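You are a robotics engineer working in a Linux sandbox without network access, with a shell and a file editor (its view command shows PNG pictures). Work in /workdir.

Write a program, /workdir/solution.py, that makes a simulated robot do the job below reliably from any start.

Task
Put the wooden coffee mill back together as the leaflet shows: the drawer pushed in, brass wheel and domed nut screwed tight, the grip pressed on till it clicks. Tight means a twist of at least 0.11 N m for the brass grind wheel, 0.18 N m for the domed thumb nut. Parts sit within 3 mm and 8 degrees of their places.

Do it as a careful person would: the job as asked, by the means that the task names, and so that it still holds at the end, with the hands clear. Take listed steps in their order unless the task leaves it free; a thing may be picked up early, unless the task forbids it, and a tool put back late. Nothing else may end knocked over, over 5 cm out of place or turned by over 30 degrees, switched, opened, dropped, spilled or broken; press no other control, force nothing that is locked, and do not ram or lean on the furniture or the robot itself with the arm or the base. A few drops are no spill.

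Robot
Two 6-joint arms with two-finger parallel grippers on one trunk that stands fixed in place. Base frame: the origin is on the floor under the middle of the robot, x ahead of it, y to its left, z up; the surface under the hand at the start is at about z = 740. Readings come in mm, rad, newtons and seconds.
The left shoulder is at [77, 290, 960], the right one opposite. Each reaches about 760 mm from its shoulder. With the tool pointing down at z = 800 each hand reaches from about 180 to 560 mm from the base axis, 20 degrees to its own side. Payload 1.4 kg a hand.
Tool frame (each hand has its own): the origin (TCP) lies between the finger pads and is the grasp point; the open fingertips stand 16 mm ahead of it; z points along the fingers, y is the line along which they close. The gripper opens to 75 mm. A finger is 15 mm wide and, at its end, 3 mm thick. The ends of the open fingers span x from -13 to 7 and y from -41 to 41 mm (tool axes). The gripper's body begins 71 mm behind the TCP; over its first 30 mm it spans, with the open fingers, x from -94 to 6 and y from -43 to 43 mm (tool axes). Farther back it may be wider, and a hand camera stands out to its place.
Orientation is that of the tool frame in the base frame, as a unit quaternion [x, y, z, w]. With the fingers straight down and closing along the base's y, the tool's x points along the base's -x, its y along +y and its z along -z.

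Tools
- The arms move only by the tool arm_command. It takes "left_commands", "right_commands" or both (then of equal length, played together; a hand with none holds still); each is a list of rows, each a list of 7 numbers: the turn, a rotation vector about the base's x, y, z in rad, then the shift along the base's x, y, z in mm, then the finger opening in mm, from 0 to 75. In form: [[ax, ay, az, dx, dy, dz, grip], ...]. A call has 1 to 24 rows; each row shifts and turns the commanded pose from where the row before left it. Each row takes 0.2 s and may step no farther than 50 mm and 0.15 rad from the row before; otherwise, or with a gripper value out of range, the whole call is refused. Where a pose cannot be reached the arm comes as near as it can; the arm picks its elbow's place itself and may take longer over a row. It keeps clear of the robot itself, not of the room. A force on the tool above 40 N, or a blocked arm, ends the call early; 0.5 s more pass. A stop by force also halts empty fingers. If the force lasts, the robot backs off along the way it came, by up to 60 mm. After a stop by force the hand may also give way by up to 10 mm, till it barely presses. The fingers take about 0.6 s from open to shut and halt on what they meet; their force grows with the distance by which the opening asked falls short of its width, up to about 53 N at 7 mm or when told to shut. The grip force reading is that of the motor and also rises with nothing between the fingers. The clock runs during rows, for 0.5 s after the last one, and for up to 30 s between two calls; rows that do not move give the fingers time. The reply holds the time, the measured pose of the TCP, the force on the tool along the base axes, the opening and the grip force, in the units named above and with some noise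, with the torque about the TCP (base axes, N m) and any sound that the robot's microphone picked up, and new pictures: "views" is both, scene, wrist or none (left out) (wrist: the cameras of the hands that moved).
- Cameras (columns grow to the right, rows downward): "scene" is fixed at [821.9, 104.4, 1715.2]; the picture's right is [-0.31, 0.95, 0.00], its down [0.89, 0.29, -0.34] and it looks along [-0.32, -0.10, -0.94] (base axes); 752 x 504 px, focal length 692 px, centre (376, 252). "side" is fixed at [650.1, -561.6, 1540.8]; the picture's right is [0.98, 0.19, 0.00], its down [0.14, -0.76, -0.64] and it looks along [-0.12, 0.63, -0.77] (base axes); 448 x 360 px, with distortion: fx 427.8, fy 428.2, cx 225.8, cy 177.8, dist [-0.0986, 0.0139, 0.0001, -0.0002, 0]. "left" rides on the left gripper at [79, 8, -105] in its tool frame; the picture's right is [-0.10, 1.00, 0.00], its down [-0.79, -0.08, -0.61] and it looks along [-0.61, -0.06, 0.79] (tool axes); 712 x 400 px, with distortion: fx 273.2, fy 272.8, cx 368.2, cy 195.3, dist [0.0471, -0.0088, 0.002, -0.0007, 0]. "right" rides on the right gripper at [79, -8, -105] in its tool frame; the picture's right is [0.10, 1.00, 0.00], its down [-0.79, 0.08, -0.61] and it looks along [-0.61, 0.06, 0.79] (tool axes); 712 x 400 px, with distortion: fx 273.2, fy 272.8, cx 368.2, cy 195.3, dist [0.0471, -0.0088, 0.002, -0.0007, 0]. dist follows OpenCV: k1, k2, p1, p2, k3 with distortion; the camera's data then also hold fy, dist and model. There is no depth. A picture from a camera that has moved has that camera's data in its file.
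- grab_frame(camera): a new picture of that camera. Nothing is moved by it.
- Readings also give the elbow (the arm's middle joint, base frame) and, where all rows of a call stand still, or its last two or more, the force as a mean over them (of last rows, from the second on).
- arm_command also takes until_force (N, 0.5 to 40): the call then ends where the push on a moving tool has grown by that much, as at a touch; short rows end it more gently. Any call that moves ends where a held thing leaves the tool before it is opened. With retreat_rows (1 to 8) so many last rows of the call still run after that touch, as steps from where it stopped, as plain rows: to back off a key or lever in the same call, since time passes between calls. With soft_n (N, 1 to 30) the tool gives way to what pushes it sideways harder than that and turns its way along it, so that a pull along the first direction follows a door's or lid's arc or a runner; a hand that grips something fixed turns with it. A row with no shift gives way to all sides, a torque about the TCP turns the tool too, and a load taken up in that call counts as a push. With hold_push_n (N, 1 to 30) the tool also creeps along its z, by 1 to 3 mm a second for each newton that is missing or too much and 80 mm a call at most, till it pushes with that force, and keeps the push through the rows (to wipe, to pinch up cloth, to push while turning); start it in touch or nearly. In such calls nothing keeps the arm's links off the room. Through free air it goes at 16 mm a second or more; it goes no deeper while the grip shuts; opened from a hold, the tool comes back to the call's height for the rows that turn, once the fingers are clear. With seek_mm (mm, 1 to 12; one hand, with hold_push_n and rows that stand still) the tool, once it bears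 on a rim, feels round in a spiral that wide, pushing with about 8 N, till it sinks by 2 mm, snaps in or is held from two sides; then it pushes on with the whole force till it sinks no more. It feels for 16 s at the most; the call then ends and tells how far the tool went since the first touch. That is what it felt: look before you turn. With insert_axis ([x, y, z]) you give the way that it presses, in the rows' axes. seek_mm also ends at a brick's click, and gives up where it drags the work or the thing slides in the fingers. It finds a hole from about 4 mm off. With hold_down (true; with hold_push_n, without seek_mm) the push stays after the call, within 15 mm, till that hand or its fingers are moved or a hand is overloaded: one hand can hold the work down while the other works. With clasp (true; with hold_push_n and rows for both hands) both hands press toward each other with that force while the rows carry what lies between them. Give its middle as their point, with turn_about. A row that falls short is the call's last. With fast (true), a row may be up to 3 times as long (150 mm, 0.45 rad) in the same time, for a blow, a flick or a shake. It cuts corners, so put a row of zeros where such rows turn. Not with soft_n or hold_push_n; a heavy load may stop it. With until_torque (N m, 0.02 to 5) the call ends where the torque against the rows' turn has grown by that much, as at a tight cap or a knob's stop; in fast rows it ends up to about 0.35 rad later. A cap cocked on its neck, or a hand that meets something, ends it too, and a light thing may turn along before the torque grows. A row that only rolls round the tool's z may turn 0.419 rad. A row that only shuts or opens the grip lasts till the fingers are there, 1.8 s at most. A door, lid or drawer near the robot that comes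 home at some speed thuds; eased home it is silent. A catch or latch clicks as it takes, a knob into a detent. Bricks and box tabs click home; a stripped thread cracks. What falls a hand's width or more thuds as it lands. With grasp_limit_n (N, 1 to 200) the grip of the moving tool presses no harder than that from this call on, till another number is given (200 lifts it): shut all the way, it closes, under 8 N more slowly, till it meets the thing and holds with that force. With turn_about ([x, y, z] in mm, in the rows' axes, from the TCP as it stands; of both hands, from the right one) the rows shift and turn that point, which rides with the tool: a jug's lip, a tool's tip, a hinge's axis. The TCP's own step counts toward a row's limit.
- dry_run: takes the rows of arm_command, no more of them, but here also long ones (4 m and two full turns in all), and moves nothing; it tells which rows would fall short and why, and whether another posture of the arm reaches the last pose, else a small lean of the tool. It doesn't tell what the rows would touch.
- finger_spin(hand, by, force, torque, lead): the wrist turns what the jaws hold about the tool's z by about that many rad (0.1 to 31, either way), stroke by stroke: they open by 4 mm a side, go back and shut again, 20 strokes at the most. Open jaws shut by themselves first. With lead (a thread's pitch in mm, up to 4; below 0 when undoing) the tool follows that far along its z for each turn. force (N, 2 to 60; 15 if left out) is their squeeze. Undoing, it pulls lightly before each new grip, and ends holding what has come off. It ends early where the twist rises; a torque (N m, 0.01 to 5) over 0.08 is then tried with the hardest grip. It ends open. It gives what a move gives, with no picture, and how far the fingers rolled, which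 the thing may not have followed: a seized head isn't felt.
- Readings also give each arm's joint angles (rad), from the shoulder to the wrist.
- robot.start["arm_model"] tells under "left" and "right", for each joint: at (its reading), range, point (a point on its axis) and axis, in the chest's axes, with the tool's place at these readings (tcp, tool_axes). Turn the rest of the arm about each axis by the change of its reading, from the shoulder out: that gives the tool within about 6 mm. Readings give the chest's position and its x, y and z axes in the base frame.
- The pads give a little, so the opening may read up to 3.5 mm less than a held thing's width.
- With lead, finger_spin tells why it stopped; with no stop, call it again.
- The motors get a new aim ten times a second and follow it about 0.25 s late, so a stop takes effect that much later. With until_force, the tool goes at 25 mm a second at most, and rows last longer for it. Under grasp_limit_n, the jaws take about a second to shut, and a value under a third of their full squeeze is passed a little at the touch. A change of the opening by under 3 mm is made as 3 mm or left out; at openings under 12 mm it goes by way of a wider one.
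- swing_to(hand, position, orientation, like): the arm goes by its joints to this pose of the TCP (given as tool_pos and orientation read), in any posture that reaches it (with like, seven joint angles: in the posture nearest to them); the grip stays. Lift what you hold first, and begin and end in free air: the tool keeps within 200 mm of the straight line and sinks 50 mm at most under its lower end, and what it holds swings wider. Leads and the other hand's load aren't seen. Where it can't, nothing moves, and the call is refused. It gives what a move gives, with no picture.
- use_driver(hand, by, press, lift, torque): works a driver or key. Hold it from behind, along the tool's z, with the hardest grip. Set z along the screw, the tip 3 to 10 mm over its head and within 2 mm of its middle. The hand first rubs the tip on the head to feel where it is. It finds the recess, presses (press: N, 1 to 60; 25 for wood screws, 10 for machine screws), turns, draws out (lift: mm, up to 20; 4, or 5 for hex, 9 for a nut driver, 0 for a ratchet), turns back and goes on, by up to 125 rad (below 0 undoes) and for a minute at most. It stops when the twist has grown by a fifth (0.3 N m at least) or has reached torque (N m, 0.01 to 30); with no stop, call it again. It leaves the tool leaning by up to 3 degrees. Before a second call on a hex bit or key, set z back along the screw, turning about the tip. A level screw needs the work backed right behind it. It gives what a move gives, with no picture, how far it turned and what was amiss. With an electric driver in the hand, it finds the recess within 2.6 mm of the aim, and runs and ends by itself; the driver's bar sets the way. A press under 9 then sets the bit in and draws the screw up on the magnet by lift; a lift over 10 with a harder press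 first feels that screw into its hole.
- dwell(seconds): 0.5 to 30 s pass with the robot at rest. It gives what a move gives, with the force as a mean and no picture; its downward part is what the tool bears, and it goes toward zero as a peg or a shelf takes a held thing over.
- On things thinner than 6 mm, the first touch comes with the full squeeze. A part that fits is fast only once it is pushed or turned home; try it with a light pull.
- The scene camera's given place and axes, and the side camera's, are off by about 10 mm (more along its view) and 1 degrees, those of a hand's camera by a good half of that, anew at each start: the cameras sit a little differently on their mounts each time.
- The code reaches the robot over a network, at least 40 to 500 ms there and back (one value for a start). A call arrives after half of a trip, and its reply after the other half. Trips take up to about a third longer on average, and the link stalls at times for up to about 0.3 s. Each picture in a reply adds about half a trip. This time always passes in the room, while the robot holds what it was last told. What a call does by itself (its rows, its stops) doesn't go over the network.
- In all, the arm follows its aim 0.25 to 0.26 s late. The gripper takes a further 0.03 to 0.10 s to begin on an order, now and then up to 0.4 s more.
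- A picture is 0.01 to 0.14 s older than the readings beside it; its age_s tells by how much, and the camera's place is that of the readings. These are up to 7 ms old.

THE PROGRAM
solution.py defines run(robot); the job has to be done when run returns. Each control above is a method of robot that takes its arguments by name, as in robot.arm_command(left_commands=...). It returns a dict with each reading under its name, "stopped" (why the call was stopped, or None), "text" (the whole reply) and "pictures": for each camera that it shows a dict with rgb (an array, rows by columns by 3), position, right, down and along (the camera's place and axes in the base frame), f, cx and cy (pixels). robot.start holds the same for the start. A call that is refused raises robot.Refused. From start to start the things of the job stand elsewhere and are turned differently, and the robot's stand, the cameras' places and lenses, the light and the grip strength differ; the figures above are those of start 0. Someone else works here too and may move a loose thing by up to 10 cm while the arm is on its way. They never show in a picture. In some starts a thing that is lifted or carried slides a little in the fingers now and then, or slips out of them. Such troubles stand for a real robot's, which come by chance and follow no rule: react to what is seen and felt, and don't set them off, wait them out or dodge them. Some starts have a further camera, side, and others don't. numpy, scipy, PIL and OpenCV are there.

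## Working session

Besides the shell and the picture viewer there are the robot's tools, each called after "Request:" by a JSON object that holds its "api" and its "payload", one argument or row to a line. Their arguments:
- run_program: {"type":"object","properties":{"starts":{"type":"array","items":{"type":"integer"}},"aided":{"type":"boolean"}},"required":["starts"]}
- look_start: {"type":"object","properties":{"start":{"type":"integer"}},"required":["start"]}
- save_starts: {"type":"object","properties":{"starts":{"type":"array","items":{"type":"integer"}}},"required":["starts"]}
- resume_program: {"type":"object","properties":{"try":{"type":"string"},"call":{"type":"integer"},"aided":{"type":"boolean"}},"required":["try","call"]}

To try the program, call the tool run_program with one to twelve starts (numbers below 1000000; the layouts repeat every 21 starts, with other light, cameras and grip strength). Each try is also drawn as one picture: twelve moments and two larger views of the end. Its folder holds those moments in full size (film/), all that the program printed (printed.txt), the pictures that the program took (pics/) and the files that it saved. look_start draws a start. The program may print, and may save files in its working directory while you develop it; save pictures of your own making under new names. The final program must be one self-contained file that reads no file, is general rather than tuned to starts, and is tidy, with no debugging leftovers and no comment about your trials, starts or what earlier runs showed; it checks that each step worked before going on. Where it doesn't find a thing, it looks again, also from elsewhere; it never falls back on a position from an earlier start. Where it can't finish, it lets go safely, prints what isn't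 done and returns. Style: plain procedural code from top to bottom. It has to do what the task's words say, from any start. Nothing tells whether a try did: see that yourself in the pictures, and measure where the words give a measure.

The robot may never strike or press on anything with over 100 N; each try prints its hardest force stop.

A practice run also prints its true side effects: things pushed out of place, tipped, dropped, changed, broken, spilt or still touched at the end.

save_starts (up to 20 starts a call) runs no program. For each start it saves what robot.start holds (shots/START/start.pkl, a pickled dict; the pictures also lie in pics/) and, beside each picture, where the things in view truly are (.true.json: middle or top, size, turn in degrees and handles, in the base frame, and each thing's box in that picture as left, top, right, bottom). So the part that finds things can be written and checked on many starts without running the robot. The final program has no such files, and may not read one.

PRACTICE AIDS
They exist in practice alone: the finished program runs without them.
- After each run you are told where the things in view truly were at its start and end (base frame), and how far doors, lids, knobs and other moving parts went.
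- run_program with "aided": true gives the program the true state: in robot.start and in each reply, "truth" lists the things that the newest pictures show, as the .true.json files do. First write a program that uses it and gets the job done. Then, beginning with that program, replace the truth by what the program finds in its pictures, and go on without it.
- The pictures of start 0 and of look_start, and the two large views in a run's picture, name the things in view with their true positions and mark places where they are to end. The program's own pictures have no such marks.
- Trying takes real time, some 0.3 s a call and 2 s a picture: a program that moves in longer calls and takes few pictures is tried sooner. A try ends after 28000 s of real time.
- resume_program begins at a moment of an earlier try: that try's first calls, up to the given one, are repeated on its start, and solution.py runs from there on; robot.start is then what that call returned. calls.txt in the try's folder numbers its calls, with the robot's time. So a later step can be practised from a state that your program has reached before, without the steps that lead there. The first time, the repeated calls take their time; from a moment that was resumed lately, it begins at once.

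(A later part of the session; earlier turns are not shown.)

```bash
cd /workdir/dev; cat p/6_handle.py
```

```text
# ---------------------------------------------------------------- choosing grasps

CORNER = np.array([5.0, 0.0, 15.0])  # the lowest point of leaning fingers, in the tool's axes
# Per thing: where that corner takes it, and its width there. The mill is taken by its collar, the drawer by front and knob.
GRASP = {MILL: 86.5 * UP, DRAWER: np.array([2, -14.6, 17.5]), CONE: 15.5 * UP, BURR: 8 * UP, SLEEVE: 7 * UP, HOPPER: 41 * UP,
         WHEEL: 3 * UP, LOCK: 2 * UP, CRANK: 8.5 * UP, NUT: 3 * UP, GRIP: 19 * UP}
WIDTH = {MILL: 57, DRAWER: 29, CONE: 18, BURR: 44, SLEEVE: 16, HOPPER: 20, WHEEL: 31, LOCK: 24, CRANK: 22, NUT: 26, GRIP: 29}
RIM, RIM_WIDTH, STEEPEST = np.array([-13, -3.65, 28]), 7.3, 56 * DEGREE  # fingers that lean farther take the drawer by its front's rim
# Per part: where it can be pinched however it lies, how wide it is there, and the turns that set the jaws' line there.
ACROSS, ENDWISE = np.outer(np.arange(0, 360, 30) * DEGREE, UP), np.outer([90, -90], [DEGREE, 0, 0])
PINCHES = {DRAWER: [((0, 20, 16), 52, ACROSS[3::6]), ((0, -14.6, 20.5), 29, ACROSS[::6]), ((0, 40, 16.3), 33, ENDWISE)],
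           HOPPER: [(8 * UP, 52, ACROSS), (45 * UP, 20, ACROSS)],
           CONE: [(21 * UP, 18, ACROSS), (3 * UP, 30, ACROSS), (13 * UP, 26, ENDWISE)],
           CRANK: [(12.5 * UP, 22, ACROSS), (5 * UP, 22, ACROSS[::6]), (8 * UP, 16, ENDWISE),
                   (THROW + 4 * UP, 18, ACROSS), (THROW / 2 + 4 * UP, 13, ACROSS[::6])],
           **{name: [(height * UP, WIDTH[name], ACROSS), (length / 2 * UP, length, ENDWISE)] for name, height, length in
              ((BURR, 10, 20), (SLEEVE, 12, 22), (WHEEL, 7, 12), (LOCK, 5, 8), (NUT, 8, 21.5), (GRIP, 26, 37))}}
PAD_POINTS = ((2, 12), (-6, 12), (-2, 8), (-4, 2))  # x and z in the tool's axes
DRAWER_WAY = ((94, 0), (70, 0), (46, 0), (94, 35), (46, 32))  # how far out and how high the held drawer comes
FLUSH = 1.8  # a drawer that stands out by less is home
# Per part: how high its foot stands on the mill when it is just set on, and when it is home.
SET_ON = {CONE: 85.0, BURR: 85.0, SLEEVE: 111.0, HOPPER: 91.0, WHEEL: 151.0, LOCK: 153.4, CRANK: 161.5, NUT: 183.0, GRIP: 173.0}
HOME = {**SET_ON, WHEEL: 141.0, NUT: 177.0, GRIP: 169.0}
CAUGHT = 4.0  # a part that is seen so much too high has caught on an edge
SPINDLE_TOP, PIN_TOP, GRIP_HEIGHT = 190.0, 183.5, 37.2
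THREAD_PITCH = {WHEEL: 1.5, NUT: 1.0}
TWIST = {WHEEL: 0.2, NUT: 0.28}  # N m
HEADINGS, PITCHES = np.meshgrid(np.arange(0, 360, 5) * DEGREE, np.arange(25, 62, 3) * DEGREE)
STANDING = np.r_[8, 8, 0.3, 1e-3, 1e-3, 0.1]
NEARBY = np.r_[2.5, 2.5, 1.5, 1e-3, 1e-3, 0.04]
IN_HAND = np.r_[3, 3, 3, np.full(3, 3 * DEGREE)]
REACHES = (6, 5, 4, 3, 2, 1.5, 1.2)
LEAST_SHARE, FAIR_SHARE, GOOD_SHARE = 0.28, 0.45, 0.56  # of an outline, that has to lie on edges
CRANK_DROOP = pose_of(spin([0, 3.5 * DEGREE, 0]))  # till the nut holds it level
CRANK_LEAD = 4.5 * DEGREE  # the nut drags the crank round by about so much


def note_pose(name, pose):
    """Notes where a thing is; what is mounted goes along with the mill."""
    for rider in MOUNTED * (name == MILL):
        WORLD[rider] = pose @ np.linalg.inv(WORLD[MILL]) @ WORLD[rider]
    WORLD[name] = pose


def forget(name):
    WORLD.pop(name, None)
    if name in MOUNTED:
        MOUNTED.remove(name)


def note_seen(views, name, pose):
    """Notes where pictures from above show a thing; the hopper's spokes alone tell how it is turned."""
    note_pose(name, best_turn(views[:3], SPOKES, pose) if name == HOPPER else pose)


def axle_for(name):
    return PIN if name == GRIP else SPINDLE


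def turn_of(name):
    return yaw_of(np.linalg.inv(WORLD[MILL]) @ WORLD[name])


def seat_pose(name, height, turn=0.0):
    """A part's pose at some height over its seat, turned from the way the mill stands."""
    x, y = WORLD.get(axle_for(name), WORLD[MILL] @ upright(THROW))[:2, 3]
    return upright([x, y, WORLD[MILL][2, 3] + height], yaw_of(WORLD[MILL]) + turn)


def drawer_pose(mill, out, lift=0.0):
    """The drawer's pose when it is drawn out of a mill by so much."""
    return mill @ upright([0, -44.5 - out, 14 + lift])


def height_of(name):
    return WORLD[name][2, 3] - WORLD[MILL][2, 3]


def off_axis(name):
    return np.linalg.norm((WORLD[name] - seat_pose(name, 0))[:2, 3])


def tip_for(name):
    return PIN_TOP if name == GRIP else SPINDLE_TOP


def heading_of(tool):
    return np.arctan2(-tool[0, 1], tool[1, 1])


def grasp_pose(name, pose, heading, pitch):
    """The tool's pose for taking a part that stands at this pose, with the heading counted from the part's own."""
    point = np.where(np.expand_dims(pitch, -1) > STEEPEST, RIM, GRASP[name]) if name == DRAWER else GRASP[name]
    tool = tool_pose(apply(pose, point), yaw_of(pose) + heading, pitch) @ upright(-CORNER)
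    if name in (MILL, DRAWER):
        return tool
    # Steep pads lie mostly ahead of their corner, flat ones behind it; a round part belongs in their middle.
    return shifted(tool, np.expand_dims(-5 / np.tan(2 * pitch), -1) * level(yaw_of(pose) + heading))


def tool_for(hand, pose):
    """The tool's pose that puts the held part at this pose."""
    return pose @ np.linalg.inv(ARM[hand]["load"][1])


def ease_of(hand, name, pose, lifts=(0, 40), but=()):
    """For each pitch and heading, how well the hand holds a thing at this pose and at some heights above it.

    It is about 140 with room all round, 100 with next to none, and below 0 where it cannot be done.
    """
    suits = {MILL: PITCHES > 46 * DEGREE, DRAWER: HEADINGS == 0, HOPPER: abs(np.sin(HEADINGS)) < 0.55}.get(name, PITCHES > 0)
    tools = grasp_pose(name, pose, HEADINGS[suits], PITCHES[suits])
    balls, solids = hand_balls(WIDTH[name] + 14), solids_but(name, *but)
    room = np.min([room_for(hand, shifted(tools, lift * UP), balls, solids, False) for lift in lifts], axis=0)
    links = link_joints(hand, tools)
    ease = np.full(HEADINGS.shape, -1000.0)
    ease[suits] = (92 + 4 * np.minimum(room, 2) + 3 * np.minimum(room, 6) + np.minimum(room, 20) - 900 * (room < -2.5)
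                   + 0.03 * SIDE[hand] * pose[1, 3] - 8 * (links[:, 4] ** 2 + links[:, 5] ** 2) - 60 * (PITCHES[suits] - 0.72) ** 2)
    return ease - 30 * np.sin(HEADINGS) ** 2 * (name == HOPPER)


def can_take(name, *but):
    """Whether a part stands so that a hand can take it in the usual way, were it not for some other things."""
    return lean_of(WORLD[name]) < 0.3 and max(ease_of(hand, name, WORLD[name], but=but).max() for hand in SIDE) > 0


def choose_grasp(name, placing, turns):
    """The best way to take a thing and put it where each hand has the given ease, turned by one of some steps of heading.

    Returns how good it is, the hand, its pose for taking the thing, and the turn.
    """
    choices = []
    for hand in placing:
        taking = ease_of(hand, name, WORLD[name])
        ease = np.array([np.minimum(taking, goal) + 0.2 * np.maximum(taking, goal) for goal in
                         (np.roll(placing[hand], -turn, axis=1) for turn in turns)]) / 1.2
        turn, row, column = np.unravel_index(ease.argmax(), ease.shape)
        tool = grasp_pose(name, WORLD[name], HEADINGS[row, column], PITCHES[row, column])
        choices.append((ease.max(), hand, tool, HEADINGS[0, turns[turn]]))
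    return max(choices, key=lambda choice: choice[0])


def grasp_for_seat(name):
    placing = {hand: ease_of(hand, name, seat_pose(name, SET_ON[name]), (0, tip_for(name) + 22 - SET_ON[name])) for hand in SIDE}
    if name in TWIST:
        placing = {hand: np.min([np.roll(ease, step, axis=1) for step in range(15)], axis=0) for hand, ease in placing.items()}
    return choose_grasp(name, placing, {CRANK: [0], HOPPER: [0, 36]}.get(name, range(72)))


def loose_things():
    return [name for name in WORLD if name not in (MILL, LEAFLET, *MOUNTED)]


def footprint(name):
    """Points along the foot of a thing's outline, in its own axes."""
    points = SHAPES[name]["points"] * [1, 1, 0] + 6 * UP
    return points[np.unique(points // 8 @ [1, 99, 0], return_index=True)[1]]


def free_spot(name, needed):
    """A place on the table, away from the needed balls, to which a hand can bring a thing: that grasp and the thing's pose there."""
    spots = grid(340, 20) + [540, 0, TABLE]
    spots = spots[abs(spots[:, 0] - 540) < 150]
    turned = upright(np.zeros(3), 20 * DEGREE if name == DRAWER else yaw_of(WORLD[name]))
    needed = needed[needed[:, 2] - needed[:, 3] < TABLE + 65]
    room = np.minimum(distance_to(solids_but(name), spots[:, None] + apply(turned, footprint(name))).min(1),
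                      (distance_to(solids_of(name, turned), needed[:, :3] - spots[:, None]) - needed[:, 3]).min(1, initial=99) + 15)
    effort = np.linalg.norm(spots - WORLD[name][:3, 3], axis=1) + abs(spots[:, 0] - 560)
    merit = np.minimum(room, 60) - 0.1 * effort - 1000 * (room < 25)
    choices = []
    for k in np.argsort(-merit)[:60:2]:
        pose = shifted(turned, spots[k])
        if merit[k] > -500 and sum(choice[0] > 0 for choice in choices) < 4:
            placing = {hand: ease_of(hand, name, pose) for hand in SIDE}
            worth, hand, tool, turn = choose_grasp(name, placing, range(72) if name in ROUND else [0])
            worth += 0.3 * merit[k] + 0.5 * min(placing[hand].max() - 135, 0)
            choices.append((worth, hand, tool, pose @ upright(np.zeros(3), turn)))
    if not choices or max(choice[0] for choice in choices) < 0:
        raise Trouble(f"there is no free place for the {name}")
    return max(choices, key=lambda choice: choice[0])[1:]


def pinches_of(name):
    """All ways to hold a part: tool poses in its own axes, in rows of pitches, each row's width and how awkward each way is."""
    pitches, points = np.arange(5, 360, 10) * DEGREE, SHAPES[name]["points"][::3]
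    rows = [(pose_of(spin(turn), middle) @ tool_pose(np.zeros(3), 0, pitches) @ upright([-x, 0, -z]), width, 0.3 * z)
            for middle, width, turns in PINCHES[name] for turn in turns for x, z in PAD_POINTS]
    holds, widths, costs = (np.array(values) for values in zip(*rows))
    costs = np.repeat(costs[:, None], len(pitches), 1)
    for row, width, cost in zip(holds, widths, costs):
        x, y, z = np.moveaxis((points - row[:, None, :3, 3]) @ row[:, :3, :3], -1, 0)
        aside, back = abs(y) - width / 2, 16.5 - z
        within_hand = (back > 0) & (x < 7.5) & (x > -10 - 0.73 * back) & (aside < 10 + 0.3 * back)
        cost[(within_hand & ((aside > 1.2) | (back > 74))).any(1)] = np.inf
    return holds, widths, costs


def costs_at(hand, name, poses, pinches):
    """How awkward each way to hold a part is at some poses that have the same side down: for taking it, and for putting it there."""
    (holds, widths, costs), solids = pinches, solids_but(name)
    first, putting = poses[0] @ holds, np.full((len(poses),) + costs.shape, np.inf, np.float32)
    lowest = np.zeros(costs.shape)
    for width in np.unique(widths):
        balls, rows = hand_balls(width + 14), widths == width
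        lowest[rows] = (first[rows][..., 2, :3] @ balls[:, :3].T + first[rows][..., 2, 3:] - balls[:, 3]).min(-1) - TABLE
        usable = rows[:, None] & np.isfinite(costs) & (lowest > -3) & (first[..., 2, 2] < -0.4)
        tools = poses[:, None] @ holds[usable]
        room = room_for(hand, tools @ upright(-40 * UP), balls, solids, False)
        room[room > -2] = np.minimum(room[room > -2], room_for(hand, tools[room > -2], balls, solids, False))
        awkward = costs[usable] + 0.3 * np.maximum(12 - room, 0) ** 2 + 30 * abs(first[usable, 2, 1])
        putting[:, usable] = np.where(room > -2, awkward, np.inf)
    return np.where(lowest > 1, putting, np.inf), putting


def resting_places(name):
    """For each side of a part but its top: poses with that side down at the freest places of the table."""
    spots = np.r_[grid(320, 40) + [520, 0, TABLE], [apply(WORLD[name], middle_of(name))]] * [1, 1, 0]
    spots = spots[abs(spots[:, 0] - 540) < 110]
    radius = np.linalg.norm(SHAPES[name]["points"] - middle_of(name), axis=1).max()
    room = distance_to(solids_but(name), spots + (TABLE + 6) * UP) - radius
    merit, chosen = np.minimum(room, 60) - 0.05 * np.linalg.norm(spots - WORLD[name][:3, 3], axis=1), []
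    for _ in range(10):
        chosen.append(spots[merit.argmax()])
        merit -= 0.5 * np.maximum(90 - np.linalg.norm(spots - chosen[-1], axis=1), 0)
    turned = upright(np.array(chosen)[:, None], np.arange(0, 360, 20) * DEGREE).reshape(-1, 4, 4)
    places = [turned @ resting(name, upright(-middle_of(name)), down) for down in downs_of(name, 4) if down[2] < 0.9]
    points = SHAPES[name]["points"][::7]
    return [poses[[distance_to(solids_but(name), apply(pose, points)).min() > 12 for pose in poses]] for poses in places]


def plan_regrasp(name):
    """The first of one or two moves that stand a part up at a handy place: the hand, its pose, the width and where the part goes.

    The hand turns the part by changing its pitch, and may let it go a little askew, to tip the rest of the way by itself.
    """
    pinches, places, askew = pinches_of(name), resting_places(name), range(-2, 3)
    if not all(len(poses) for poses in places):
        return ()
    costs = {hand: [costs_at(hand, name, poses, pinches) for poses in places] for hand in SIDE}
    wanted = {DRAWER: 20 * DEGREE, CRANK: yaw_of(WORLD[MILL])}.get(name, yaw_of(places[0]))
    standing = 60 * np.maximum(abs(wrapped(yaw_of(places[0]) - wanted)) - 0.4, 0)
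    finishing = {hand: (costs[hand][0][1] + standing[:, None, None]).min(0) for hand in SIDE}
    finishing = {hand: np.min([np.roll(cost, step, 1) + 4 * step ** 2 for step in askew], axis=0) for hand, cost in finishing.items()}
    best = (np.inf,)
    for hand in SIDE:
        taking = costs_at(hand, name, WORLD[name][None], pinches)[0][0]
        for side, poses in enumerate(places):
            onward = 80 + np.min([(costs[other][side][0] + finishing[other]).min((1, 2)) for other in SIDE], axis=0)
            onward = onward if side else np.minimum(onward, standing)
            for step in askew:
                total = np.roll(taking, step, 1) + costs[hand][side][1] + onward[:, None, None]
                place, row, pitch = np.unravel_index(total.argmin(), total.shape)
                if total.min() + 4 * step ** 2 < best[0]:
                    taken = pinches[0][row, (pitch - step) % 36]
                    pose = touching(name, poses[place] @ pinches[0][row, pitch] @ np.linalg.inv(taken))
                    best = (total.min() + 4 * step ** 2, hand, WORLD[name] @ taken, pinches[1][row], pose)
    return best[1:]


def plan_fetch(name):
    """A move that fetches a part from beyond the usual reach: the hand, its pose, the width and where the part goes.

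    With tilted jaws the fingers can lean farther out before the hand's camera comes down on the table.
    """
    middle, width, _ = PINCHES[name][0]
    points, solids, balls = apply(WORLD[name], SHAPES[name]["points"][::5]), solids_but(name), hand_balls(width + 14)
    headings, pitches, rolls = np.meshgrid(*(np.arange(*span) * DEGREE for span in ((-60, 61, 4), (48, 72, 1.5), (-45, 46, 7.5))))
    tools = tool_pose(np.zeros(3), headings, pitches) @ upright(np.zeros(3), rolls) @ upright([-3, 0, -12])
    lowest = (tools[..., 2, :3] @ balls[:, :3].T + tools[..., 2, 3:] - balls[:, 3]).min(-1)
    tools = shifted(tools, apply(WORLD[name], middle) * [1, 1, 0] + (TABLE + 2 - lowest)[..., None] * UP)
    tools = tools[TABLE + 3 + (width + 7) * abs(tools[..., 2, 1]) < points[:, 2].max()]
    best, farther = (0,), shifted(tools, tools[:, :3, 2] * [3, 3, 0])
    for hand in SIDE:
        room = np.min([room_for(hand, tools @ upright(back * UP), balls, solids, False) for back in (0, -40)]
                      + [room_for(hand, farther, balls, solids_of(name, WORLD[name]), False)], axis=0)
        merit = 5 * np.minimum(room, 4) - 60 * abs(tools[:, 2, 1]) - 1000 * (room < 0.5)
        for k in np.argsort(-merit)[:3]:
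            shifts = np.multiply.outer([35, 60], level(heading_of(tools[k]) + np.arange(120, 241, 30) * DEGREE)).reshape(-1, 3)
            reached = room_for(hand, shifted(tools[k], shifts), balls, solids, False) > 0
            for shift in shifts[reached & (distance_to(solids, points + shifts[:, None]).min(1) > 15) & (merit[k] + 140 > best[0])]:
                pose = shifted(WORLD[name], shift)
                worth = merit[k] + max(ease_of(hand, name, pose).max(), 60)
                if worth > best[0]:
                    best = (worth, hand, tools[k], width, pose)
    return best[1:]


def swept_by_mill(goal):
    """Points that the mill's foot, and the knob of a drawer that is in, pass on the way to a new pose."""
    foot = footprint(MILL)
    foot = np.r_[foot[abs(foot[:, :2]).max(1) > 60], np.array([[-10, -74, 25], [10, -74, 25]])[:2 * (DRAWER in MOUNTED)]]
    return np.concatenate([apply(pose, foot) for pose in between(WORLD[MILL], goal, 7)[2:]])


def knob_push(mill, solids):
    """The best way for the right hand to push the drawer home with the back of a finger: its room and its last pose."""
    headings, pitches = (values.ravel() for values in np.meshgrid(np.arange(-5, 41, 4) * DEGREE, np.arange(26, 60, 4) * DEGREE))
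    tools = tool_pose(apply(drawer_pose(mill, 0), [2, -31.5, 17]), yaw_of(mill) + headings, pitches) @ upright(-CORNER)
    room = np.min([room_for("right", shifted(tools, lift * UP - out * mill[:3, 1]), hand_balls(0), solids, False)
                   for out, lift in ((0, 0), (60, 0), (60, 30))], axis=0)
    best = (np.minimum(room, 12) - 4 * abs(headings)).argmax()
    return room[best], tools[best]


def plan_drawer():
    """A pose of the mill in which the right hand can put the drawer in, the balls of room that this needs, and what lies in them."""
    start, loose = WORLD[MILL], loose_things()
    fixed, pitches = KEEP_OUT + solids_of(LEAFLET, WORLD[LEAFLET]), PITCHES[2:11, 0]
    taking = ease_of("right", DRAWER, WORLD[DRAWER], but=(MILL, SPINDLE))[2:11, 0]
    moves = np.array([[x, y, 0, 0, 0, turn * DEGREE]
                      for x in range(-45, 61, 15) for y in range(-45, 46, 15) for turn in range(0, -76, -8)])
    efforts = 0.15 * np.linalg.norm(moves[:, :2], axis=1) + 15 * abs(moves[:, 5]) + 12 * moves.any(1)
    best = (np.inf, None, None, None)
    for move, effort in zip(moves[efforts.argsort()], np.sort(efforts)):
        if effort > best[0]:
            break
        mill = nudged(start, move)
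        tools = np.array([grasp_pose(DRAWER, drawer_pose(mill, out, lift), 0, pitches) for out, lift in DRAWER_WAY])
        if (range_left("right", link_joints("right", tools)) < 0.06).any(0).all():
            continue
        swept = swept_by_mill(mill)
        if move.any() and distance_to(fixed, swept).min() < 6:
            continue
        solids, balls = fixed + solids_of(MILL, mill) + solids_of(SPINDLE, mill), hand_balls(WIDTH[DRAWER] + 12)
        room = room_for("right", tools, balls, solids, False).min(0)
        push_room, push = knob_push(mill, solids)
        if min(room.max(), push_room) < 3:
            continue
        body = np.concatenate([apply(drawer_pose(mill, out), footprint(DRAWER) - 8 * UP) for out in (60, 100)])
        pushing = np.array([shifted(push, -out * mill[:3, 1]) for out in (0, 50)])
        shared = np.r_[np.c_[body, np.full(len(body), 4.0)], np.c_[swept, np.full(len(swept), 2.0)][:len(swept) * move.any()]]
        for k in np.where(room > 3)[0]:
            centres, radii = arm_balls("right", link_joints("right", np.r_[tools[:3, k], pushing]), balls)
            needed = np.r_[shared, np.c_[centres.reshape(-1, 3), np.tile(radii, 5)]]
            gaps = {name: (distance_to(solids_of(name, WORLD[name]), part[:, :3]) - part[:, 3]).min(initial=99)
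                    for name, part in ((name, needed if name != DRAWER else shared[len(body):]) for name in loose)}
            way = [name for name in loose if gaps[name] < 4 or name == DRAWER and taking[k] < 88]
            nearest = min((gaps[name] for name in loose if name not in way), default=99)
            cost = effort + 60 * len(way) + 2 * max(12 - min(room[k], push_room), 0) + max(12 - nearest, 0)
            if cost < best[0]:
                best = (cost, mill, needed, way)
    if best[1] is None:
        raise Trouble("the mill cannot be turned so that the drawer goes in")
    return best[1:]


def ease_in_turn(name, mill):
    """How well a part can be taken and set on when its turn has come, with the mill at some pose."""
    known = dict(WORLD)
    note_pose(MILL, mill)
    for earlier in PARTS[1:PARTS.index(name)]:
        WORLD[earlier] = seat_pose(earlier, HOME[earlier])
    ease = grasp_for_seat(name)[0]
    WORLD.clear()
    WORLD.update(known)
    return ease


def plan_rest(first):
    """A pose of the mill, near its first one, in which even the hardest part is easy to take and to set on."""
    now, away = WORLD[MILL], step_between(first, WORLD[MILL])
    moves = np.array([[x, y, 0, 0, 0, turn * DEGREE] for x, y, _ in grid(30, 15) if np.hypot(x, y) < 35 for turn in (0, -16, 16)])
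    efforts = 4 + 0.1 * np.linalg.norm(moves[:, :2], axis=1) + 8 * abs(moves[:, 5])
    choices = [(0, now)] * bool(np.hypot(*away[:2]) < 40 and abs(away[5]) < 22 * DEGREE)
    choices += [(efforts[k], nudged(first, moves[k])) for k in efforts.argsort()]
    eases, best = {name: 0 for name in loose_things() if can_take(name, MILL, SPINDLE, *PARTS)}, (-np.inf, now)
    for effort, mill in choices:
        if effort and distance_to(solids_but(MILL, *MOUNTED), swept_by_mill(mill)).min() < 5:
            continue
        merit = 112 - effort
        for name in sorted(eases, key=eases.get):
            if merit > best[0]:
                eases[name] = ease_in_turn(name, mill)
                merit = min(merit, eases[name] - effort)
        if merit > best[0]:
            best = (merit, mill)
    return best[1]
```

```bash
cd /workdir/dev; cat p/7_find.py p/8_survey.py
```

```text
# ---------------------------------------------------------------- finding things

# Per thing, in logarithms of its colour over the table's: how bright it is, its red over green and its green over blue.
COLOUR = {MILL: (-1.12, 0.04, -0.03), DRAWER: (-0.58, 0.28, 0.35), CONE: (-0.44, 0, 0), BURR: (-1.33, 0, 0), SLEEVE: (0, 0, 0),
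          HOPPER: (-1.4, -0.53, 0.07), WHEEL: (-0.5, 0.23, 0.95), LOCK: (-0.65, 0.9, 0.05), CRANK: (-1.22, 0.02, -0.05),
          NUT: (-0.34, 0, -0.03), GRIP: (-0.23, 0.2, 0.34)}
LEAST_MERIT = 0.15
EASIEST_FIRST = [HOPPER, DRAWER, BURR, CRANK, WHEEL, LOCK, GRIP, CONE, NUT, SLEEVE]


def table_spots(step):
    spots = grid(420, step) + [580, 0, TABLE]
    return spots[abs(spots[:, 0] - 580) < 290]


def likeness_map(view, name, mask):
    """Per pixel, how well the picture has a thing's colour."""
    spots = grid(200, 10) + [600, 0, TABLE]
    colours, clear = (next(sampled(view, image, spots, np.zeros((1, 3))))[0] for image in (view["image"], mask))
    ratio = np.log((view["image"] + np.float32(6)) / (np.median(colours[clear > 0] if clear.any() else colours, axis=0) + 6))
    tint = ratio @ [[1 / 3, 1, 0], [1 / 3, -1, 1], [1 / 3, 0, -1]]
    spread = np.r_[0.45, 0.09 + 0.35 * np.abs(COLOUR[name][1:])]
    return (np.exp(-0.5 * (((tint - COLOUR[name]) / spread) ** 2).sum(2)) * mask).astype(np.float32)


def turns_of(name, pose):
    """The turns about the vertical in which to look for a thing. The mill faces away from the robot, as the leaflet does."""
    if name == MILL:
        return yaw_of(WORLD.get(MILL, upright(np.zeros(3), np.pi / 2))) + np.arange(-44, 46, 4) * DEGREE
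    if spins_freely(name, pose):
        return np.zeros(1)
    return np.arange(0, 360, 6 if name in (DRAWER, CRANK) else 12) * DEGREE


def sightings(view, name, down=-UP, count=4):
    """Poses on the table at which a picture shows something like a thing with some side down, and how well it does; the best first."""
    mask = view["free"].copy()
    for other, pose in WORLD.items():
        if other != name and (name != MILL or other not in MOUNTED):
            blot(mask, view, apply(pose, SHAPES[other]["points"][::3]), 1)
    likeness, surface = likeness_map(view, name, mask), surface_of(name)
    rest = shifted(resting(name, upright(-middle_of(name)), down), -TABLE * UP)
    spots = table_spots(4 if name == MILL else 2.5)
    near = sampled(view, cv2.GaussianBlur(likeness, (0, 0), 4), apply(rest, middle_of(name))[None], spots)
    spots = spots[np.concatenate(list(near))[:, 0] > (0.3 if name == MILL else 0.12)]
    view = {**view, "slope": slope_map(view, mask), "free": np.ones_like(mask), "fingers": {}}
    tiles = np.rint(spots[:, :2] / 140) @ [1, 99]
    scores, yaws = np.zeros(len(spots)), np.zeros(len(spots))
    for tile in np.unique(tiles):
        inside = np.where(tiles == tile)[0]
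        centre = spots[inside].mean(0)
        for yaw in turns_of(name, rest):
            pose, shifts = upright(centre, yaw) @ rest, spots[inside] - centre
            edges, length = edge_score(view, name, pose, shifts, {})
            colour = np.concatenate([part.mean(1) for part in sampled(view, likeness, apply(pose, surface), shifts)])
            score = edges / (length + 5) * np.sqrt(colour)
            yaws[inside[score > scores[inside]]] = yaw
            scores[inside] = np.maximum(scores[inside], score)
    found = []
    while len(found) < count and scores.max(initial=0) > 0:
        best = scores.argmax()
        found.append((scores[best], upright(spots[best], yaws[best]) @ rest))
        scores[np.linalg.norm(spots - spots[best], axis=1) < 22] = 0
    return found


def find_leaflet(view):
    """The leaflet stands between the robot and the work, and faces the work."""
    shifts = grid(120, 4)
    return best_place([view], LEAFLET, upright([275, 0, TABLE], np.arange(66, 115, 2) * DEGREE), shifts[abs(shifts[:, 0]) < 55])[0]


def checked(name, pose, views, span=4):
    """Makes a sighting exact in some pictures; returns how much of the outline lies on edges, and the pose."""
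    ways = [pose] if spins_freely(name, pose) or name == MILL else [pose, swung(pose, apply(pose, middle_of(name)), np.pi)]
    pose, _ = best_place(views, name, ways, grid(span, 1.5))
    poses, quality, _ = fit(views, {name: pose}, {name: STANDING}, (4, 3, 2, 1.5, 1.2, 1))
    share, length = quality[name]
    return share * length / (length + 10), best_turn(views[:3], SPOKES, poses[name], 90) if name == HOPPER else poses[name]


def candidates(name, overviews, closeups, downs=(-UP,), span=4):
    """Where a thing may be: its sightings in some pictures, checked in further ones. Each has a merit, a share of edges and a pose."""
    found = []
    for score, pose, view in sorted(((*seen, view) for view in overviews for down in downs for seen in sightings(view, name, down)),
                                    key=lambda seen: -seen[0])[:12]:
        if score > LEAST_MERIT:
            others = sorted((other for other in closeups if other is not view),
                            key=lambda other: -len(seen_edges(other, name, pose, WORLD)))
            share, pose = checked(name, pose, [view] + others[:8], span)
            found.append((score * share, share, pose))
    return sorted((choice for choice in found if choice[0] > LEAST_MERIT), key=lambda choice: -choice[0])


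def examine(name, pose):
    """Looks closely, from two sides, whether a part lies about where it was sighted and on which side; returns whether it does."""
    middle, views = apply(pose, middle_of(name)), []
    hand, WORLD[name] = "left" if middle[1] > 0 else "right", pose
    for across in (45 * DEGREE, -45 * DEGREE):
        watch(hand, middle, 0, across, 45 * DEGREE)
        views.append(look(hand))
    park(hand)
    del WORLD[name]
    choices = [checked(name, pose, views)] + [choice[1:] for choice in candidates(name, views, views, downs_of(name))[:3]]
    share, pose = max(choices, key=lambda choice: choice[0])
    if share > GOOD_SHARE:
        WORLD[name] = pose
    return name in WORLD


def overlook(hand):
    """Pictures of the table from above, from several places."""
    views = []
    for x, y, heading in ((470, 330, -40), (470, 260, 0), (400, 120, 0), (420, 170, -70)):
        tool = tool_pose([x, y * SIDE[hand], 1010], heading * SIDE[hand] * DEGREE, 24 * DEGREE)
        if room_for(hand, tool, hand_balls(75), solids_but()) > 20:
            travel(hand, tool, opening=75, rest=2)
            views.append(look(hand))
    park(hand)
    return views


def review():
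    """With both arms parked, looks whether the things are still where they were, and finds those that are not."""
    scene = look("scene")
    WORLD[SPINDLE] = WORLD[MILL]
    lost = [name for name in EASIEST_FIRST if name not in WORLD]
    for name in [MILL] + loose_things():
        note_pose(name, resting(name, WORLD[name]))
        poses, quality, _ = fit([scene], {name: WORLD[name]}, {name: STANDING * [0.3, 0.3, 1, 1, 1, 0.3]}, (3, 2, 1.5, 1.2))
        if quality[name][0] > GOOD_SHARE:
            note_pose(name, poses[name])
        elif quality[name][1] > 15:
            lost.append(name)
            if name != MILL:
                forget(name)
    closeups = [view for hand in SIDE for view in overlook(hand)] if lost else []
    if MILL in lost:
        for _, _, pose in candidates(MILL, [scene], closeups)[:1]:
            note_pose(MILL, pose)
    for name in (name for name in EASIEST_FIRST if name in lost):
        places = [pose for overviews in ([scene], closeups)
                  for _, _, pose in candidates(name, overviews, closeups, downs_of(name))[:2]]
        if not any(examine(name, pose) for pose in places):
            print(f"The {name} is not seen on the table.")


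# ---------------------------------------------------------------- getting to know the room

def begin(robot):
    LINK.update(robot=robot, reading=robot.start, heard="")
    for hand in SIDE:
        ARM[hand] = {"mount": np.linalg.inv(read_pose(hand)) @ camera_pose(robot.start["pictures"][hand]),
                     "errors": USUAL_ERRORS, "base": base_of(hand, USUAL_ERRORS), "fingers": np.eye(4),
                     "aim": read_pose(hand), "opening": 75.0, "load": None, "held": 0.0}


def calibration_views(hand, count=17):
    """Pictures of the work from postures that are as unlike as can be."""
    random, target = np.random.default_rng(1), WORLD[MILL][:3, 3] + 70 * UP
    eyes = random.uniform([370, 30, 830], [660, 340, 1060], (2500, 3)) * [1, SIDE[hand], 1]
    sight = target - eyes
    pitches = np.arctan2(np.hypot(*sight.T[:2]), -sight[:, 2]) + random.uniform(-38, -10, len(eyes)) * DEGREE
    tools = watching(hand, eyes, target, pitches, random.uniform(-0.45, 0.45, len(eyes)))
    tools = (tools @ upright(np.zeros(3), random.uniform(-0.25, 0.25, len(eyes))))[abs(pitches - 0.45) < 0.53]
    tools = tools[room_for(hand, tools, hand_balls(75), solids_but()) > 32]
    links = link_joints(hand, tools) * [1.5, 1, 1, 1, 1, 0.7]
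    chosen = [0]
    while len(chosen) < count:
        chosen.append(int(cdist(links, links[chosen]).min(1).argmax()))
    views, last = [], chosen[0]
    while chosen:
        last = chosen.pop(int(cdist(links[[last]], links[chosen]).argmin()))
        travel(hand, tools[last], margin=24, opening=(75, 45, 20)[len(views) % 3], rest=2)
        views.append(look(hand))
    park(hand)
    return views


def find_fingers(hand, views):
    """Finds where the fingers stand before the hand's camera."""
    fingers, camera = np.eye(4), mount_of(hand, ARM[hand]["errors"])
    trust = 1 / np.r_[1.5, 1.5, 1.5, np.full(3, 0.3 * DEGREE)] ** 2
    for reach in (6, 4, 3, 2, 1.5, 1.5):
        system, pull = np.diag(trust), -trust * step_between(np.eye(4), fingers)
        for view in views:
            view = {**view, "pose": camera}
            places = {side: np.linalg.inv(camera) @ pose for side, pose in finger_poses(fingers, view["gap"]).items()}
            for side, place in places.items():
                shape = {**FINGERS[side], "sharp": FINGERS[side]["sharp"] & False}
                index = outline(view, shape, place, [apply(places[-side], FINGERS[-side]["triangles"])])
                index = index[shape["points"][index, 2] > -35]
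                if len(index) > 4:
                    points, offset, rate, weight = edge_rows(view, shape, camera @ place, index, reach)
                    rows = np.c_[rate, np.cross(points, rate)]
                    system += rows.T @ (rows * weight[:, None]) / len(views)
                    pull += rows.T @ (weight * offset) / len(views)
        fingers = nudged(fingers, np.linalg.solve(system, pull))
    ARM[hand]["fingers"] = fingers


def calibrate_arms():
    """Calibrates both arms while the things' places are known only roughly; returns the pictures taken."""
    rough = [box(320, 450, TABLE, TABLE + 30, (610, 0)), post(95, TABLE, TABLE + 85, WORLD[MILL][:2, 3]),
             post(25, TABLE, TABLE + 195, WORLD[MILL][:2, 3])]
    KEEP_OUT.extend(rough)
    views = [view for hand in SIDE for view in calibration_views(hand)]
    del KEEP_OUT[-len(rough):]
    agreeing = calibrate(views)
    for hand in SIDE:
        own = [view for view in views if view["camera"] == hand]
        if sum(count > 25 for view, count in zip(views, agreeing) if view["camera"] == hand) < 9:
            raise Trouble(f"the {hand} arm could not be calibrated")
        find_fingers(hand, own)
    return [placed_view({**view, "slack": POSE_SLACK / 4}, view["pose"]) for view in views]


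def level_on_mill(views):
    """Finds the mill in the hands' pictures and sets the room's frame level with its foot; returns the views in that frame."""
    turned = WORLD[MILL] @ upright(np.zeros(3), np.arange(-1, 2) * 3 * DEGREE)
    mill, _ = best_place(views[::4], MILL, turned, grid(54, 3, np.arange(-12, 13, 4)))
    mill = fit(views[::2], {MILL: mill}, {MILL: np.r_[5, 5, 5, np.full(3, 2 * DEGREE)]}, (8, 6, 4, 3, 2, 2))[0][MILL]
    poses, quality, _ = fit(views, {MILL: mill}, {MILL: np.r_[5, 5, 5, np.full(3, 2 * DEGREE)]}, (3, 2, 1.5, 1.2))
    if quality[MILL][0] < FAIR_SHARE:
        raise Trouble("the hand cameras do not find the mill")
    WORLD[MILL] = upright([*poses[MILL][:2, 3], TABLE], yaw_of(poses[MILL]))
    change = WORLD[MILL] @ np.linalg.inv(poses[MILL])
    for hand in SIDE:
        ARM[hand]["base"] = change @ ARM[hand]["base"]
    return [placed_view(view, change @ view["pose"]) for view in views]


def register(scene, views):
    """Finds from the known things where the scene camera truly is; returns its view from there."""
    poses, _, cameras = fit([scene] + views, dict(WORLD), dict.fromkeys(WORLD, STANDING), (8, 6, 4, 3, 2, 2, 1.5, 1.2))
    WORLD.update(poses)
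    LINK["scene"] = cameras[0]
    return placed_view(scene, cameras[0])


def find_all(views, scene):
    """Finds the leaflet and the parts, the large ones first."""
    seen, _ = best_place([scene], MILL, [WORLD[MILL]], grid(60, 1.5))
    scene = placed_view(scene, shifted(scene["pose"], WORLD[MILL][:3, 3] - seen[:3, 3]))
    WORLD[LEAFLET] = fit(views, {LEAFLET: find_leaflet(scene)}, {LEAFLET: STANDING}, (12, 9, 6, 4, 3, 2, 1.5, 1.2))[0][LEAFLET]
    for names, slack in ((EASIEST_FIRST[:4], 12), (EASIEST_FIRST[4:], 4)):
        scene = register(scene, views[::2])
        for name in names:
            for _, _, pose in candidates(name, [{**scene, "slack": SCENE_SLACK * slack / 60}], views, span=slack)[:1]:
                WORLD[name] = pose
    register(scene, views)


def survey():
    """Gets to know the arms, the cameras and the things on the table."""
    for hand in SIDE:
        glide(hand, tool_pose(tool_now(hand)[:3, 3] + [30, 0, 35], 0, 20 * DEGREE), 25)
    for hand in SIDE:
        park(hand)
    scene = look("scene")
    for _, pose in sightings(scene, MILL, count=1):
        WORLD[MILL], WORLD[LEAFLET] = pose, find_leaflet(scene)
    if MILL not in WORLD:
        raise Trouble("the mill is not seen")
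    views = level_on_mill(calibrate_arms())
    find_all(views, look("scene"))
    WORLD[SPINDLE] = WORLD[MILL]
    MOUNTED.append(SPINDLE)
```

```bash
cd /workdir/dev; cat lg.py; cat h.py | head -220; cat e22.py
```

```text
import sys,re,glob
# lg.py run start from to [f]  (f: with fit lines)
d=glob.glob('/workdir/runs/%03d_start%s'%(int(sys.argv[1]),sys.argv[2]))[0]; a,b=int(sys.argv[3]),int(sys.argv[4]); mode=sys.argv[5] if len(sys.argv)>5 else ''
if 't' in mode:
    for l in open(d+'/trace.txt'):
        if a<=int(l.split()[0])<=b: print(re.sub(r' +',' ',l.rstrip())[:190])
else:
  for l in open(d+'/log.txt'):
    m=re.match(r'\[(\d+)\]',l)
    if m and a<=int(m[1])<=b and ('f' in mode or ' fit ' not in l) and 'withdraw None' not in l and not ('twist False' in l): print(re.sub(r' +',' ',l.rstrip()).replace('mill box','mill')[:210])
# ================= DEV HARNESS
import pickle,glob,os,time,sys,traceback
np.set_printoptions(precision=1,suppress=True,linewidth=190)
NAMES={'table mill box':MILL,'grounds tray':DRAWER,'cone burr':CONE,'ring burr':BURR,'white sleeve':SLEEVE,'green hopper':HOPPER,'brass grind wheel':WHEEL,'red lock ring':LOCK,'black crank':CRANK,'domed thumb nut':NUT,'wooden crank grip':GRIP,'leaflet':LEAFLET}
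ORIGIN={CRANK:[-38,0,0],DRAWER:[0,-23.6,0]}
DEV={'truth':{},'calls':0,'verbose':False,'n':0}
def force_on(hand):
    reading = LINK["reading"]
    return np.array(reading.get(hand + "_mean force", reading[hand + "_force"]), float)


def note_truth(r):
    t=r.get('truth')
    if t:
        for x in (t['things'] if isinstance(t,dict) else t):
            if x['name'] in NAMES and not (x['name']=='leaflet' and x['centre'][1]<-400): DEV['truth'][NAMES[x['name']]]=x
def true_world():
    return {n:upright([*t['centre'][:2],t['foot_top_z'][0]],np.radians(t['yaw']))@upright(ORIGIN.get(n,[0,0,0])) for n,t in DEV['truth'].items()}
class Proxy:
    def __init__(s,r): s.r=r; s.start=r.start; s.Refused=r.Refused; note_truth(r.start)
    def __getattr__(s,k):
        def f(**kw):
            DEV['calls']+=1; r=getattr(s.r,k)(**kw); note_truth(r)
            if r.get('stopped') and 'torque grew' not in r['stopped']: print('   [%d] STOP'%DEV['calls'],str(r['stopped'])[:140]); log('STOP',r['stopped'])
            ex={k:v for k,v in r.items() if k not in('pictures','text','truth','stopped','time_s','taken','stops so far','chest position','chest axes') and not k.startswith(('left_','right_')) and 'joints allow' not in k and 'stopped in' not in k and 'hardest press' not in k}
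            if k=='arm_command':
                h='left' if 'left_commands' in kw else 'right'; old=LINK['reading']; LINK['reading']=r; T=tool_now(h); d=step_between(ARM[h]['aim'],read_pose(h)); LINK['reading']=old
                print(DEV['calls'],sys._getframe(2).f_code.co_name,sys._getframe(3).f_code.co_name,h[0],len(kw[h+'_commands']),'t',r['time_s'],T[:3,3],tdesc(T),'lag',d[:3],'%.1f'%np.degrees(np.linalg.norm(d[3:])),'F',np.array(r[h+'_force']),'gap',r[h+'_finger_gap'],r[h+'_grasp_force'],file=TRACE)
            if ex: log('EXTRA',str(ex)[:400])
            return r
        return f
def slim(v): return {k:x for k,x in v.items() if k not in('image','slope')}
def fat(v): v['image']=cv2.GaussianBlur(v['rgb'],(0,0),0.6); return v
def checkpoint(name,**more):
    LINK['reading']=r=LINK['robot'].dwell(seconds=0.5)
    pickle.dump(dict(ARM=ARM,WORLD=WORLD,MOUNTED=MOUNTED,LINK={k:v for k,v in LINK.items() if k not in('robot','reading')},reading={k:v for k,v in r.items() if k!='pictures'},DEV=DEV,name=name,more=more),open(f'ck_{name}.pkl','wb'))
    log('CK',name,'call',DEV['calls'],'t',r['time_s'],'cpu %.0f'%time.process_time())
def restore(robot):
    if robot.start['time_s']==0: return None
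    best=None
    for f in glob.glob('/workdir/runs/*/ck_*.pkl'):
        c=pickle.load(open(f,'rb')); r=c['reading']
        d=abs(r['time_s']-robot.start['time_s'])+sum(abs(np.subtract(r[h+'_tool_pos'],robot.start[h+'_tool_pos'])).sum() for h in SIDE)
        if best is None or d<best[0]: best=d,c,f
    d,c,f=best; log('restored',f,'diff %.2f'%d); LINK['heard']=''; ARM.update(c['ARM']); WORLD.update(c['WORLD']); LINK.update(c['LINK']); DEV.update(c['DEV']); LINK.update(robot=robot,reading=robot.start); WORLD.setdefault(SPINDLE,WORLD[MILL]); MOUNTED[:]=c.get('MOUNTED',[SPINDLE]); [ARM[h].setdefault('held',0) for h in SIDE]; return c['name']
def overlay(v,poses=None,g=0.7):
    poses=poses or WORLD; im=(255*(v['rgb'][...,::-1]/255.)**g).astype(np.uint8); im=cv2.resize(im,None,fx=2,fy=2,interpolation=cv2.INTER_CUBIC); inv=np.linalg.inv(v['pose'])
    for n,P in poses.items():
        i=seen_edges(v,n,P,{**WORLD,**poses})
        for p in to_pixels(v,apply(inv@P,SHAPES[n]['points'][i]))*2+.5: cv2.circle(im,(int(p[0]*8),int(p[1]*8)),7,(255,0,255),-1,cv2.LINE_AA,3)
    return im
def shot(tag,*views):
    for v in views: DEV['n']+=1; cv2.imwrite(f"ov_{DEV['n']:03d}_{tag}_{v['camera']}.jpg",overlay(v))
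def rep(hand,tag=''):
    T=tool_now(hand); r=LINK['reading']; d=step_between(ARM[hand]['aim'],read_pose(hand))
    print(' ',tag,hand[0],'p',T[:3,3],'lag',d[:3],np.degrees(d[3:]),'F',force_on(hand),'T',np.round(np.array(r[hand+'_torque'])*100),'gap',r[hand+'_finger_gap'],r[hand+'_grasp_force'])
def compare(names=None):
    T=true_world(); G=WORLD[MILL]@np.linalg.inv(T[MILL])
    for n in names or WORLD:
        if n in T and n in WORLD: print('   %-12s'%n,WORLD[n][:3,3],'err',WORLD[n][:3,3]-T[n][:3,3],'yaw %.1f/%.0f'%(np.degrees(yaw_of(WORLD[n])),DEV['truth'][n]['yaw']),'lean %.1f/%s'%(np.degrees(lean_of(WORLD[n])),DEV['truth'][n]['tilt']))
def jrep(h,tag=''):
    j,l=posture(h); r=LINK['reading']
    print(tag,'p',tool_now(h)[:3,3],'jlag',np.degrees(l),'F',force_on(h),'T',np.round(np.array(r[h+'_torque'])*100),'gap',r[h+'_finger_gap'],r[h+'_grasp_force'])
def tr(name,tag=''):
    r=LINK['robot'].grab_frame(camera='scene'); T=true_world(); t=DEV['truth'][name]
    print('   TRUE',tag,name.split()[-1],apply(np.linalg.inv(T[MILL]),T[name][:3,3]),t['yaw'],t['tilt'],'| mill',T[MILL][:2,3],DEV['truth'][MILL]['yaw'],DEV['truth'][MILL]['tilt'],'| est',apply(np.linalg.inv(WORLD[MILL]),WORLD[name][:3,3]))
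def wrench(hand):
    j,l=posture(hand); J=jacobian(hand,j); w=np.linalg.solve(J,l*STIFFNESS)
    return 'lag %s T %s F %s'%(np.round(np.degrees(l)*10),np.round(np.array(LINK['reading'][hand+'_torque'])*100),force_on(hand))
LOG=open('log.txt','a',buffering=1); TRACE=open('trace.txt','a',buffering=1)
_print=print
def log(*a): _print('[%d]'%DEV['calls'],*a,file=LOG)
def print(*a,**k):
    _print(*a,**k)
    if 'file' not in k: log('PRINT',*a)
def wrap(fname,after=None,before=None):
    f=globals()[fname]
    def g(*a,**k):
        if before: before(*a,**k)
        r=f(*a,**k)
        if after: after(r,*a,**k)
        return r
    globals()[fname]=g
def tstr(name):
    if not DEV.get('aided'): return ''
    LINK['robot'].grab_frame(camera='scene'); T=true_world()
    if name not in T: return ''
    t=DEV['truth'][name]; m=DEV['truth'][MILL]
    return 'TRUE %s %s yaw %s tilt %s | mill %s %s %s'%(name,apply(np.linalg.inv(T[MILL]),T[name][:3,3]),t['yaw']-m['yaw'],t['tilt'],T[MILL][:2,3],m['yaw'],m['tilt'])
def tabs(name):
    if not DEV.get('aided'): return ''
    LINK['robot'].grab_frame(camera='scene'); t=DEV['truth'][name]; return 'TRUE %s tilt %s yaw %s'%(t['centre'],t['tilt'],t['yaw'])
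def rel(name): return '%s yaw %.1f lean %.1f'%(apply(np.linalg.inv(WORLD[MILL]),WORLD[name][:3,3]),np.degrees(wrapped(yaw_of(WORLD[name])-yaw_of(WORLD[MILL]))),np.degrees(lean_of(WORLD[name])))
def tdesc(tool): return 'hd %.0f p %.0f'%(np.degrees(heading_of(tool)),np.degrees(np.arctan2(-tool[2,0],-tool[2,2])))+(' jaw %.0f'%np.degrees(np.arcsin(tool[2,1])) if abs(tool[2,1])>.1 else '')
def _fit(r,views,poses,*a,**k):
    out=''
    for n in poses:
        d=step_between(poses[n],r[0][n]); out+=' %s %.2f/%d d%s %.1f'%(n,*r[1][n],d[:3],np.degrees(np.linalg.norm(d[3:])))
    log('   fit',len(views),out)
    if len(views)<4 and sys._getframe(2).f_code.co_name!='review':
        pickle.dump(dict(views=[slim(v) for v in views],WORLD=WORLD,poses=poses,result=r,by=sys._getframe(3).f_code.co_name,ARM=ARM,MOUNTED=MOUNTED),open('fit_%03d_%s.pkl'%(DEV['calls'],list(poses)[0].split()[-1]),'wb'))
        for v,c in zip(views,r[2]):
            DEV['n']+=1; cv2.imwrite('ov_%03d_c%d_%s_%s.jpg'%(DEV['n'],DEV['calls'],list(poses)[0].split()[-1],v['camera']),overlay({**v,'pose':c},r[0]),[1,70])
def instrument():
    wrap('fit',_fit)
    wrap('take',lambda r,h,n,t,*a:log('took',n,'gap',gap_of(h)),lambda h,n,t,*a:log('take',n,h,tdesc(t),WORLD[n][:3,3],'lean %.0f'%np.degrees(lean_of(WORLD[n])),'cpu %.0f'%time.process_time()))
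    wrap('shut_on',None,lambda h,n,w:log('  shut at',(np.linalg.inv(tool_now(h))@WORLD[n])[:3,3]) if n not in TWIST or height_of(n)<50 else 0)
    wrap('settle',lambda r,h,t,*a:r or log('  unsettled',step_between(t,tool_now(h))[:3]))
    wrap('shift_mill',lambda r,g:log('shifted',step_between(g,WORLD[MILL])[:2],'%.1f'%np.degrees(step_between(g,WORLD[MILL])[5]),tstr(MILL)),lambda g:log('shift',step_between(WORLD[MILL],g)[:2],'%.0f'%np.degrees(step_between(WORLD[MILL],g)[5])))
    wrap('put_down',lambda r,h,p:log('put down',p[:3,3]))
    wrap('inspect_drawer',lambda r:log('  drawer',rel(DRAWER),tstr(DRAWER)))
    wrap('push_drawer_home',lambda r:log('home',rel(DRAWER),tstr(DRAWER)))
    wrap('inspect_hold',lambda r,h:log('  hold',rel(ARM[h]['load'][0]),'tip',(WORLD[SPINDLE]-WORLD[MILL])[:2,3]))
    wrap('lower',lambda r,h,n,t:log('  lower',r,rel(n),tstr(n)))
    wrap('measure_drawer',lambda r,v,f:log('drawer out %.1f'%drawn_out(),v['camera'],tstr(DRAWER)))
    wrap('find_seated',lambda r,v,n,*a:log('seated',n,'%.1f'%(height_of(n)-HOME[n]),rel(n),tstr(n)))
    wrap('feel_in',lambda r,h,n,t,rad:log('  feel',rad,rel(n)))
    wrap('widest_stroke',lambda r,n:log('  strokes',r[0],np.degrees(r[1:])))
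    wrap('twist',lambda r,h,n:log('  twist',r,tstr(n) if r else '',tstr(CRANK) if r and n==NUT else ''))
    wrap('press_grip',lambda r:log('pressed',tstr(GRIP),tstr(CRANK)))
    wrap('grasp_for_seat',lambda r,n:DEV.__setitem__('ease',r[0]))
    wrap('withdraw',None,lambda:log('withdraw',repr(sys.exc_info()[1])))
    wrap('overlook',None,lambda h:log('overlook'))
    wrap('candidates',lambda r,n,o,*a,**k:log('cands',n,len(o),*['| %.2f %.2f %s %.0f'%(m,s,apply(P,middle_of(n))[:2].round(),np.degrees(lean_of(P))) for m,s,P in r[:4]]))
    wrap('examine',lambda r,n,P:log('examined',n,r,'%s %.0f'%(apply(WORLD[n],middle_of(n)),np.degrees(lean_of(WORLD[n]))) if r else '',tabs(n)))
    wrap('plan_regrasp',lambda r,n:log('no regrasp',n) if not r else log('regrasp',n,r[0],tdesc(r[1]),'w',r[2],'to',apply(r[3],middle_of(n)),'lean %.0f'%np.degrees(lean_of(r[3])),tdesc(r[3]@np.linalg.inv(WORLD[n])@r[1]),'cpu %.0f'%time.process_time()))
    wrap('plan_fetch',lambda r,n:log('no fetch',n) if not r else log('fetch',n,r[0],tdesc(r[1]),'to',r[3][:3,3],'cpu %.0f'%time.process_time()))
    wrap('set_on',None,lambda h,n,t:log('  ease %.0f'%DEV['ease']))
real_run=run
def run(robot):
    robot=Proxy(robot); done=restore(robot); DEV['aided']=bool(DEV['truth']); instrument()
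    if done is None: begin(robot)
    def cal():
        survey(); LINK['first']=WORLD[MILL]
        if DEV['aided']:
            LINK['robot'].grab_frame(camera='scene'); T=true_world(); G=WORLD[MILL]@np.linalg.inv(T[MILL])
            log('survey errors',np.array([np.linalg.norm((WORLD[n]-G@T[n])[:2,3]) if n in WORLD and n in T else -1 for n in PARTS]))
    steps=[('drawer',lambda:fit_drawer(LINK['first']),())]+[(n.replace(' ','_'),fit_part,(n,)) for n in PARTS[1:]]
    names=[s[0] for s in steps]; name='cal'
    try:
        if done is None: cal(); checkpoint('cal')
        for name,f,a in steps[names.index(done)+1 if done in names else 0:]:
            attempt(f,*a); checkpoint(name)
        withdraw(); print('DONE',DEV['calls'])
    except Exception: print('FAILED in',name,DEV['calls'],traceback.format_exc()[-300:])
    import resource; log('rss',resource.getrusage(0).ru_maxrss//1000,'cpu',time.process_time())
```

```bash
cd /workdir/runs/053_start26; grep -n "Trying\|Stopped\|CK \|not seen" log.txt printed.txt | cut -c1-200 | head -40; ls | grep -v "^ov_\|^fit_" | head -30
```

```text
log.txt:52:[80] CK cal call 80 t 171.4 cpu 42
log.txt:93:[137] CK drawer call 137 t 295.0 cpu 62
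log.txt:129:[172] CK cone_burr call 172 t 354.1 cpu 66
log.txt:165:[214] CK ring_burr call 214 t 427.6 cpu 70
log.txt:198:[250] CK sleeve call 250 t 491.0 cpu 74
log.txt:215:[263] PRINT Trying again, as the hopper slipped out of the fingers.
log.txt:267:[289] PRINT Trying again, as the right arm finds no free way.
log.txt:278:[290] PRINT Trying again, as the right arm finds no free way.
log.txt:289:[291] PRINT Trying again, as the right arm finds no free way.
log.txt:300:[292] PRINT Trying again, as the right arm finds no free way.
printed.txt:2:Trying again, as the hopper slipped out of the fingers.
printed.txt:3:Trying again, as the right arm finds no free way.
printed.txt:4:Trying again, as the right arm finds no free way.
printed.txt:5:Trying again, as the right arm finds no free way.
printed.txt:6:Trying again, as the right arm finds no free way.
calls.txt
ck_cal.pkl
ck_cone_burr.pkl
ck_drawer.pkl
ck_ring_burr.pkl
ck_sleeve.pkl
film
film.png
log.txt
pics
printed.txt
solution.py
trace.txt
```

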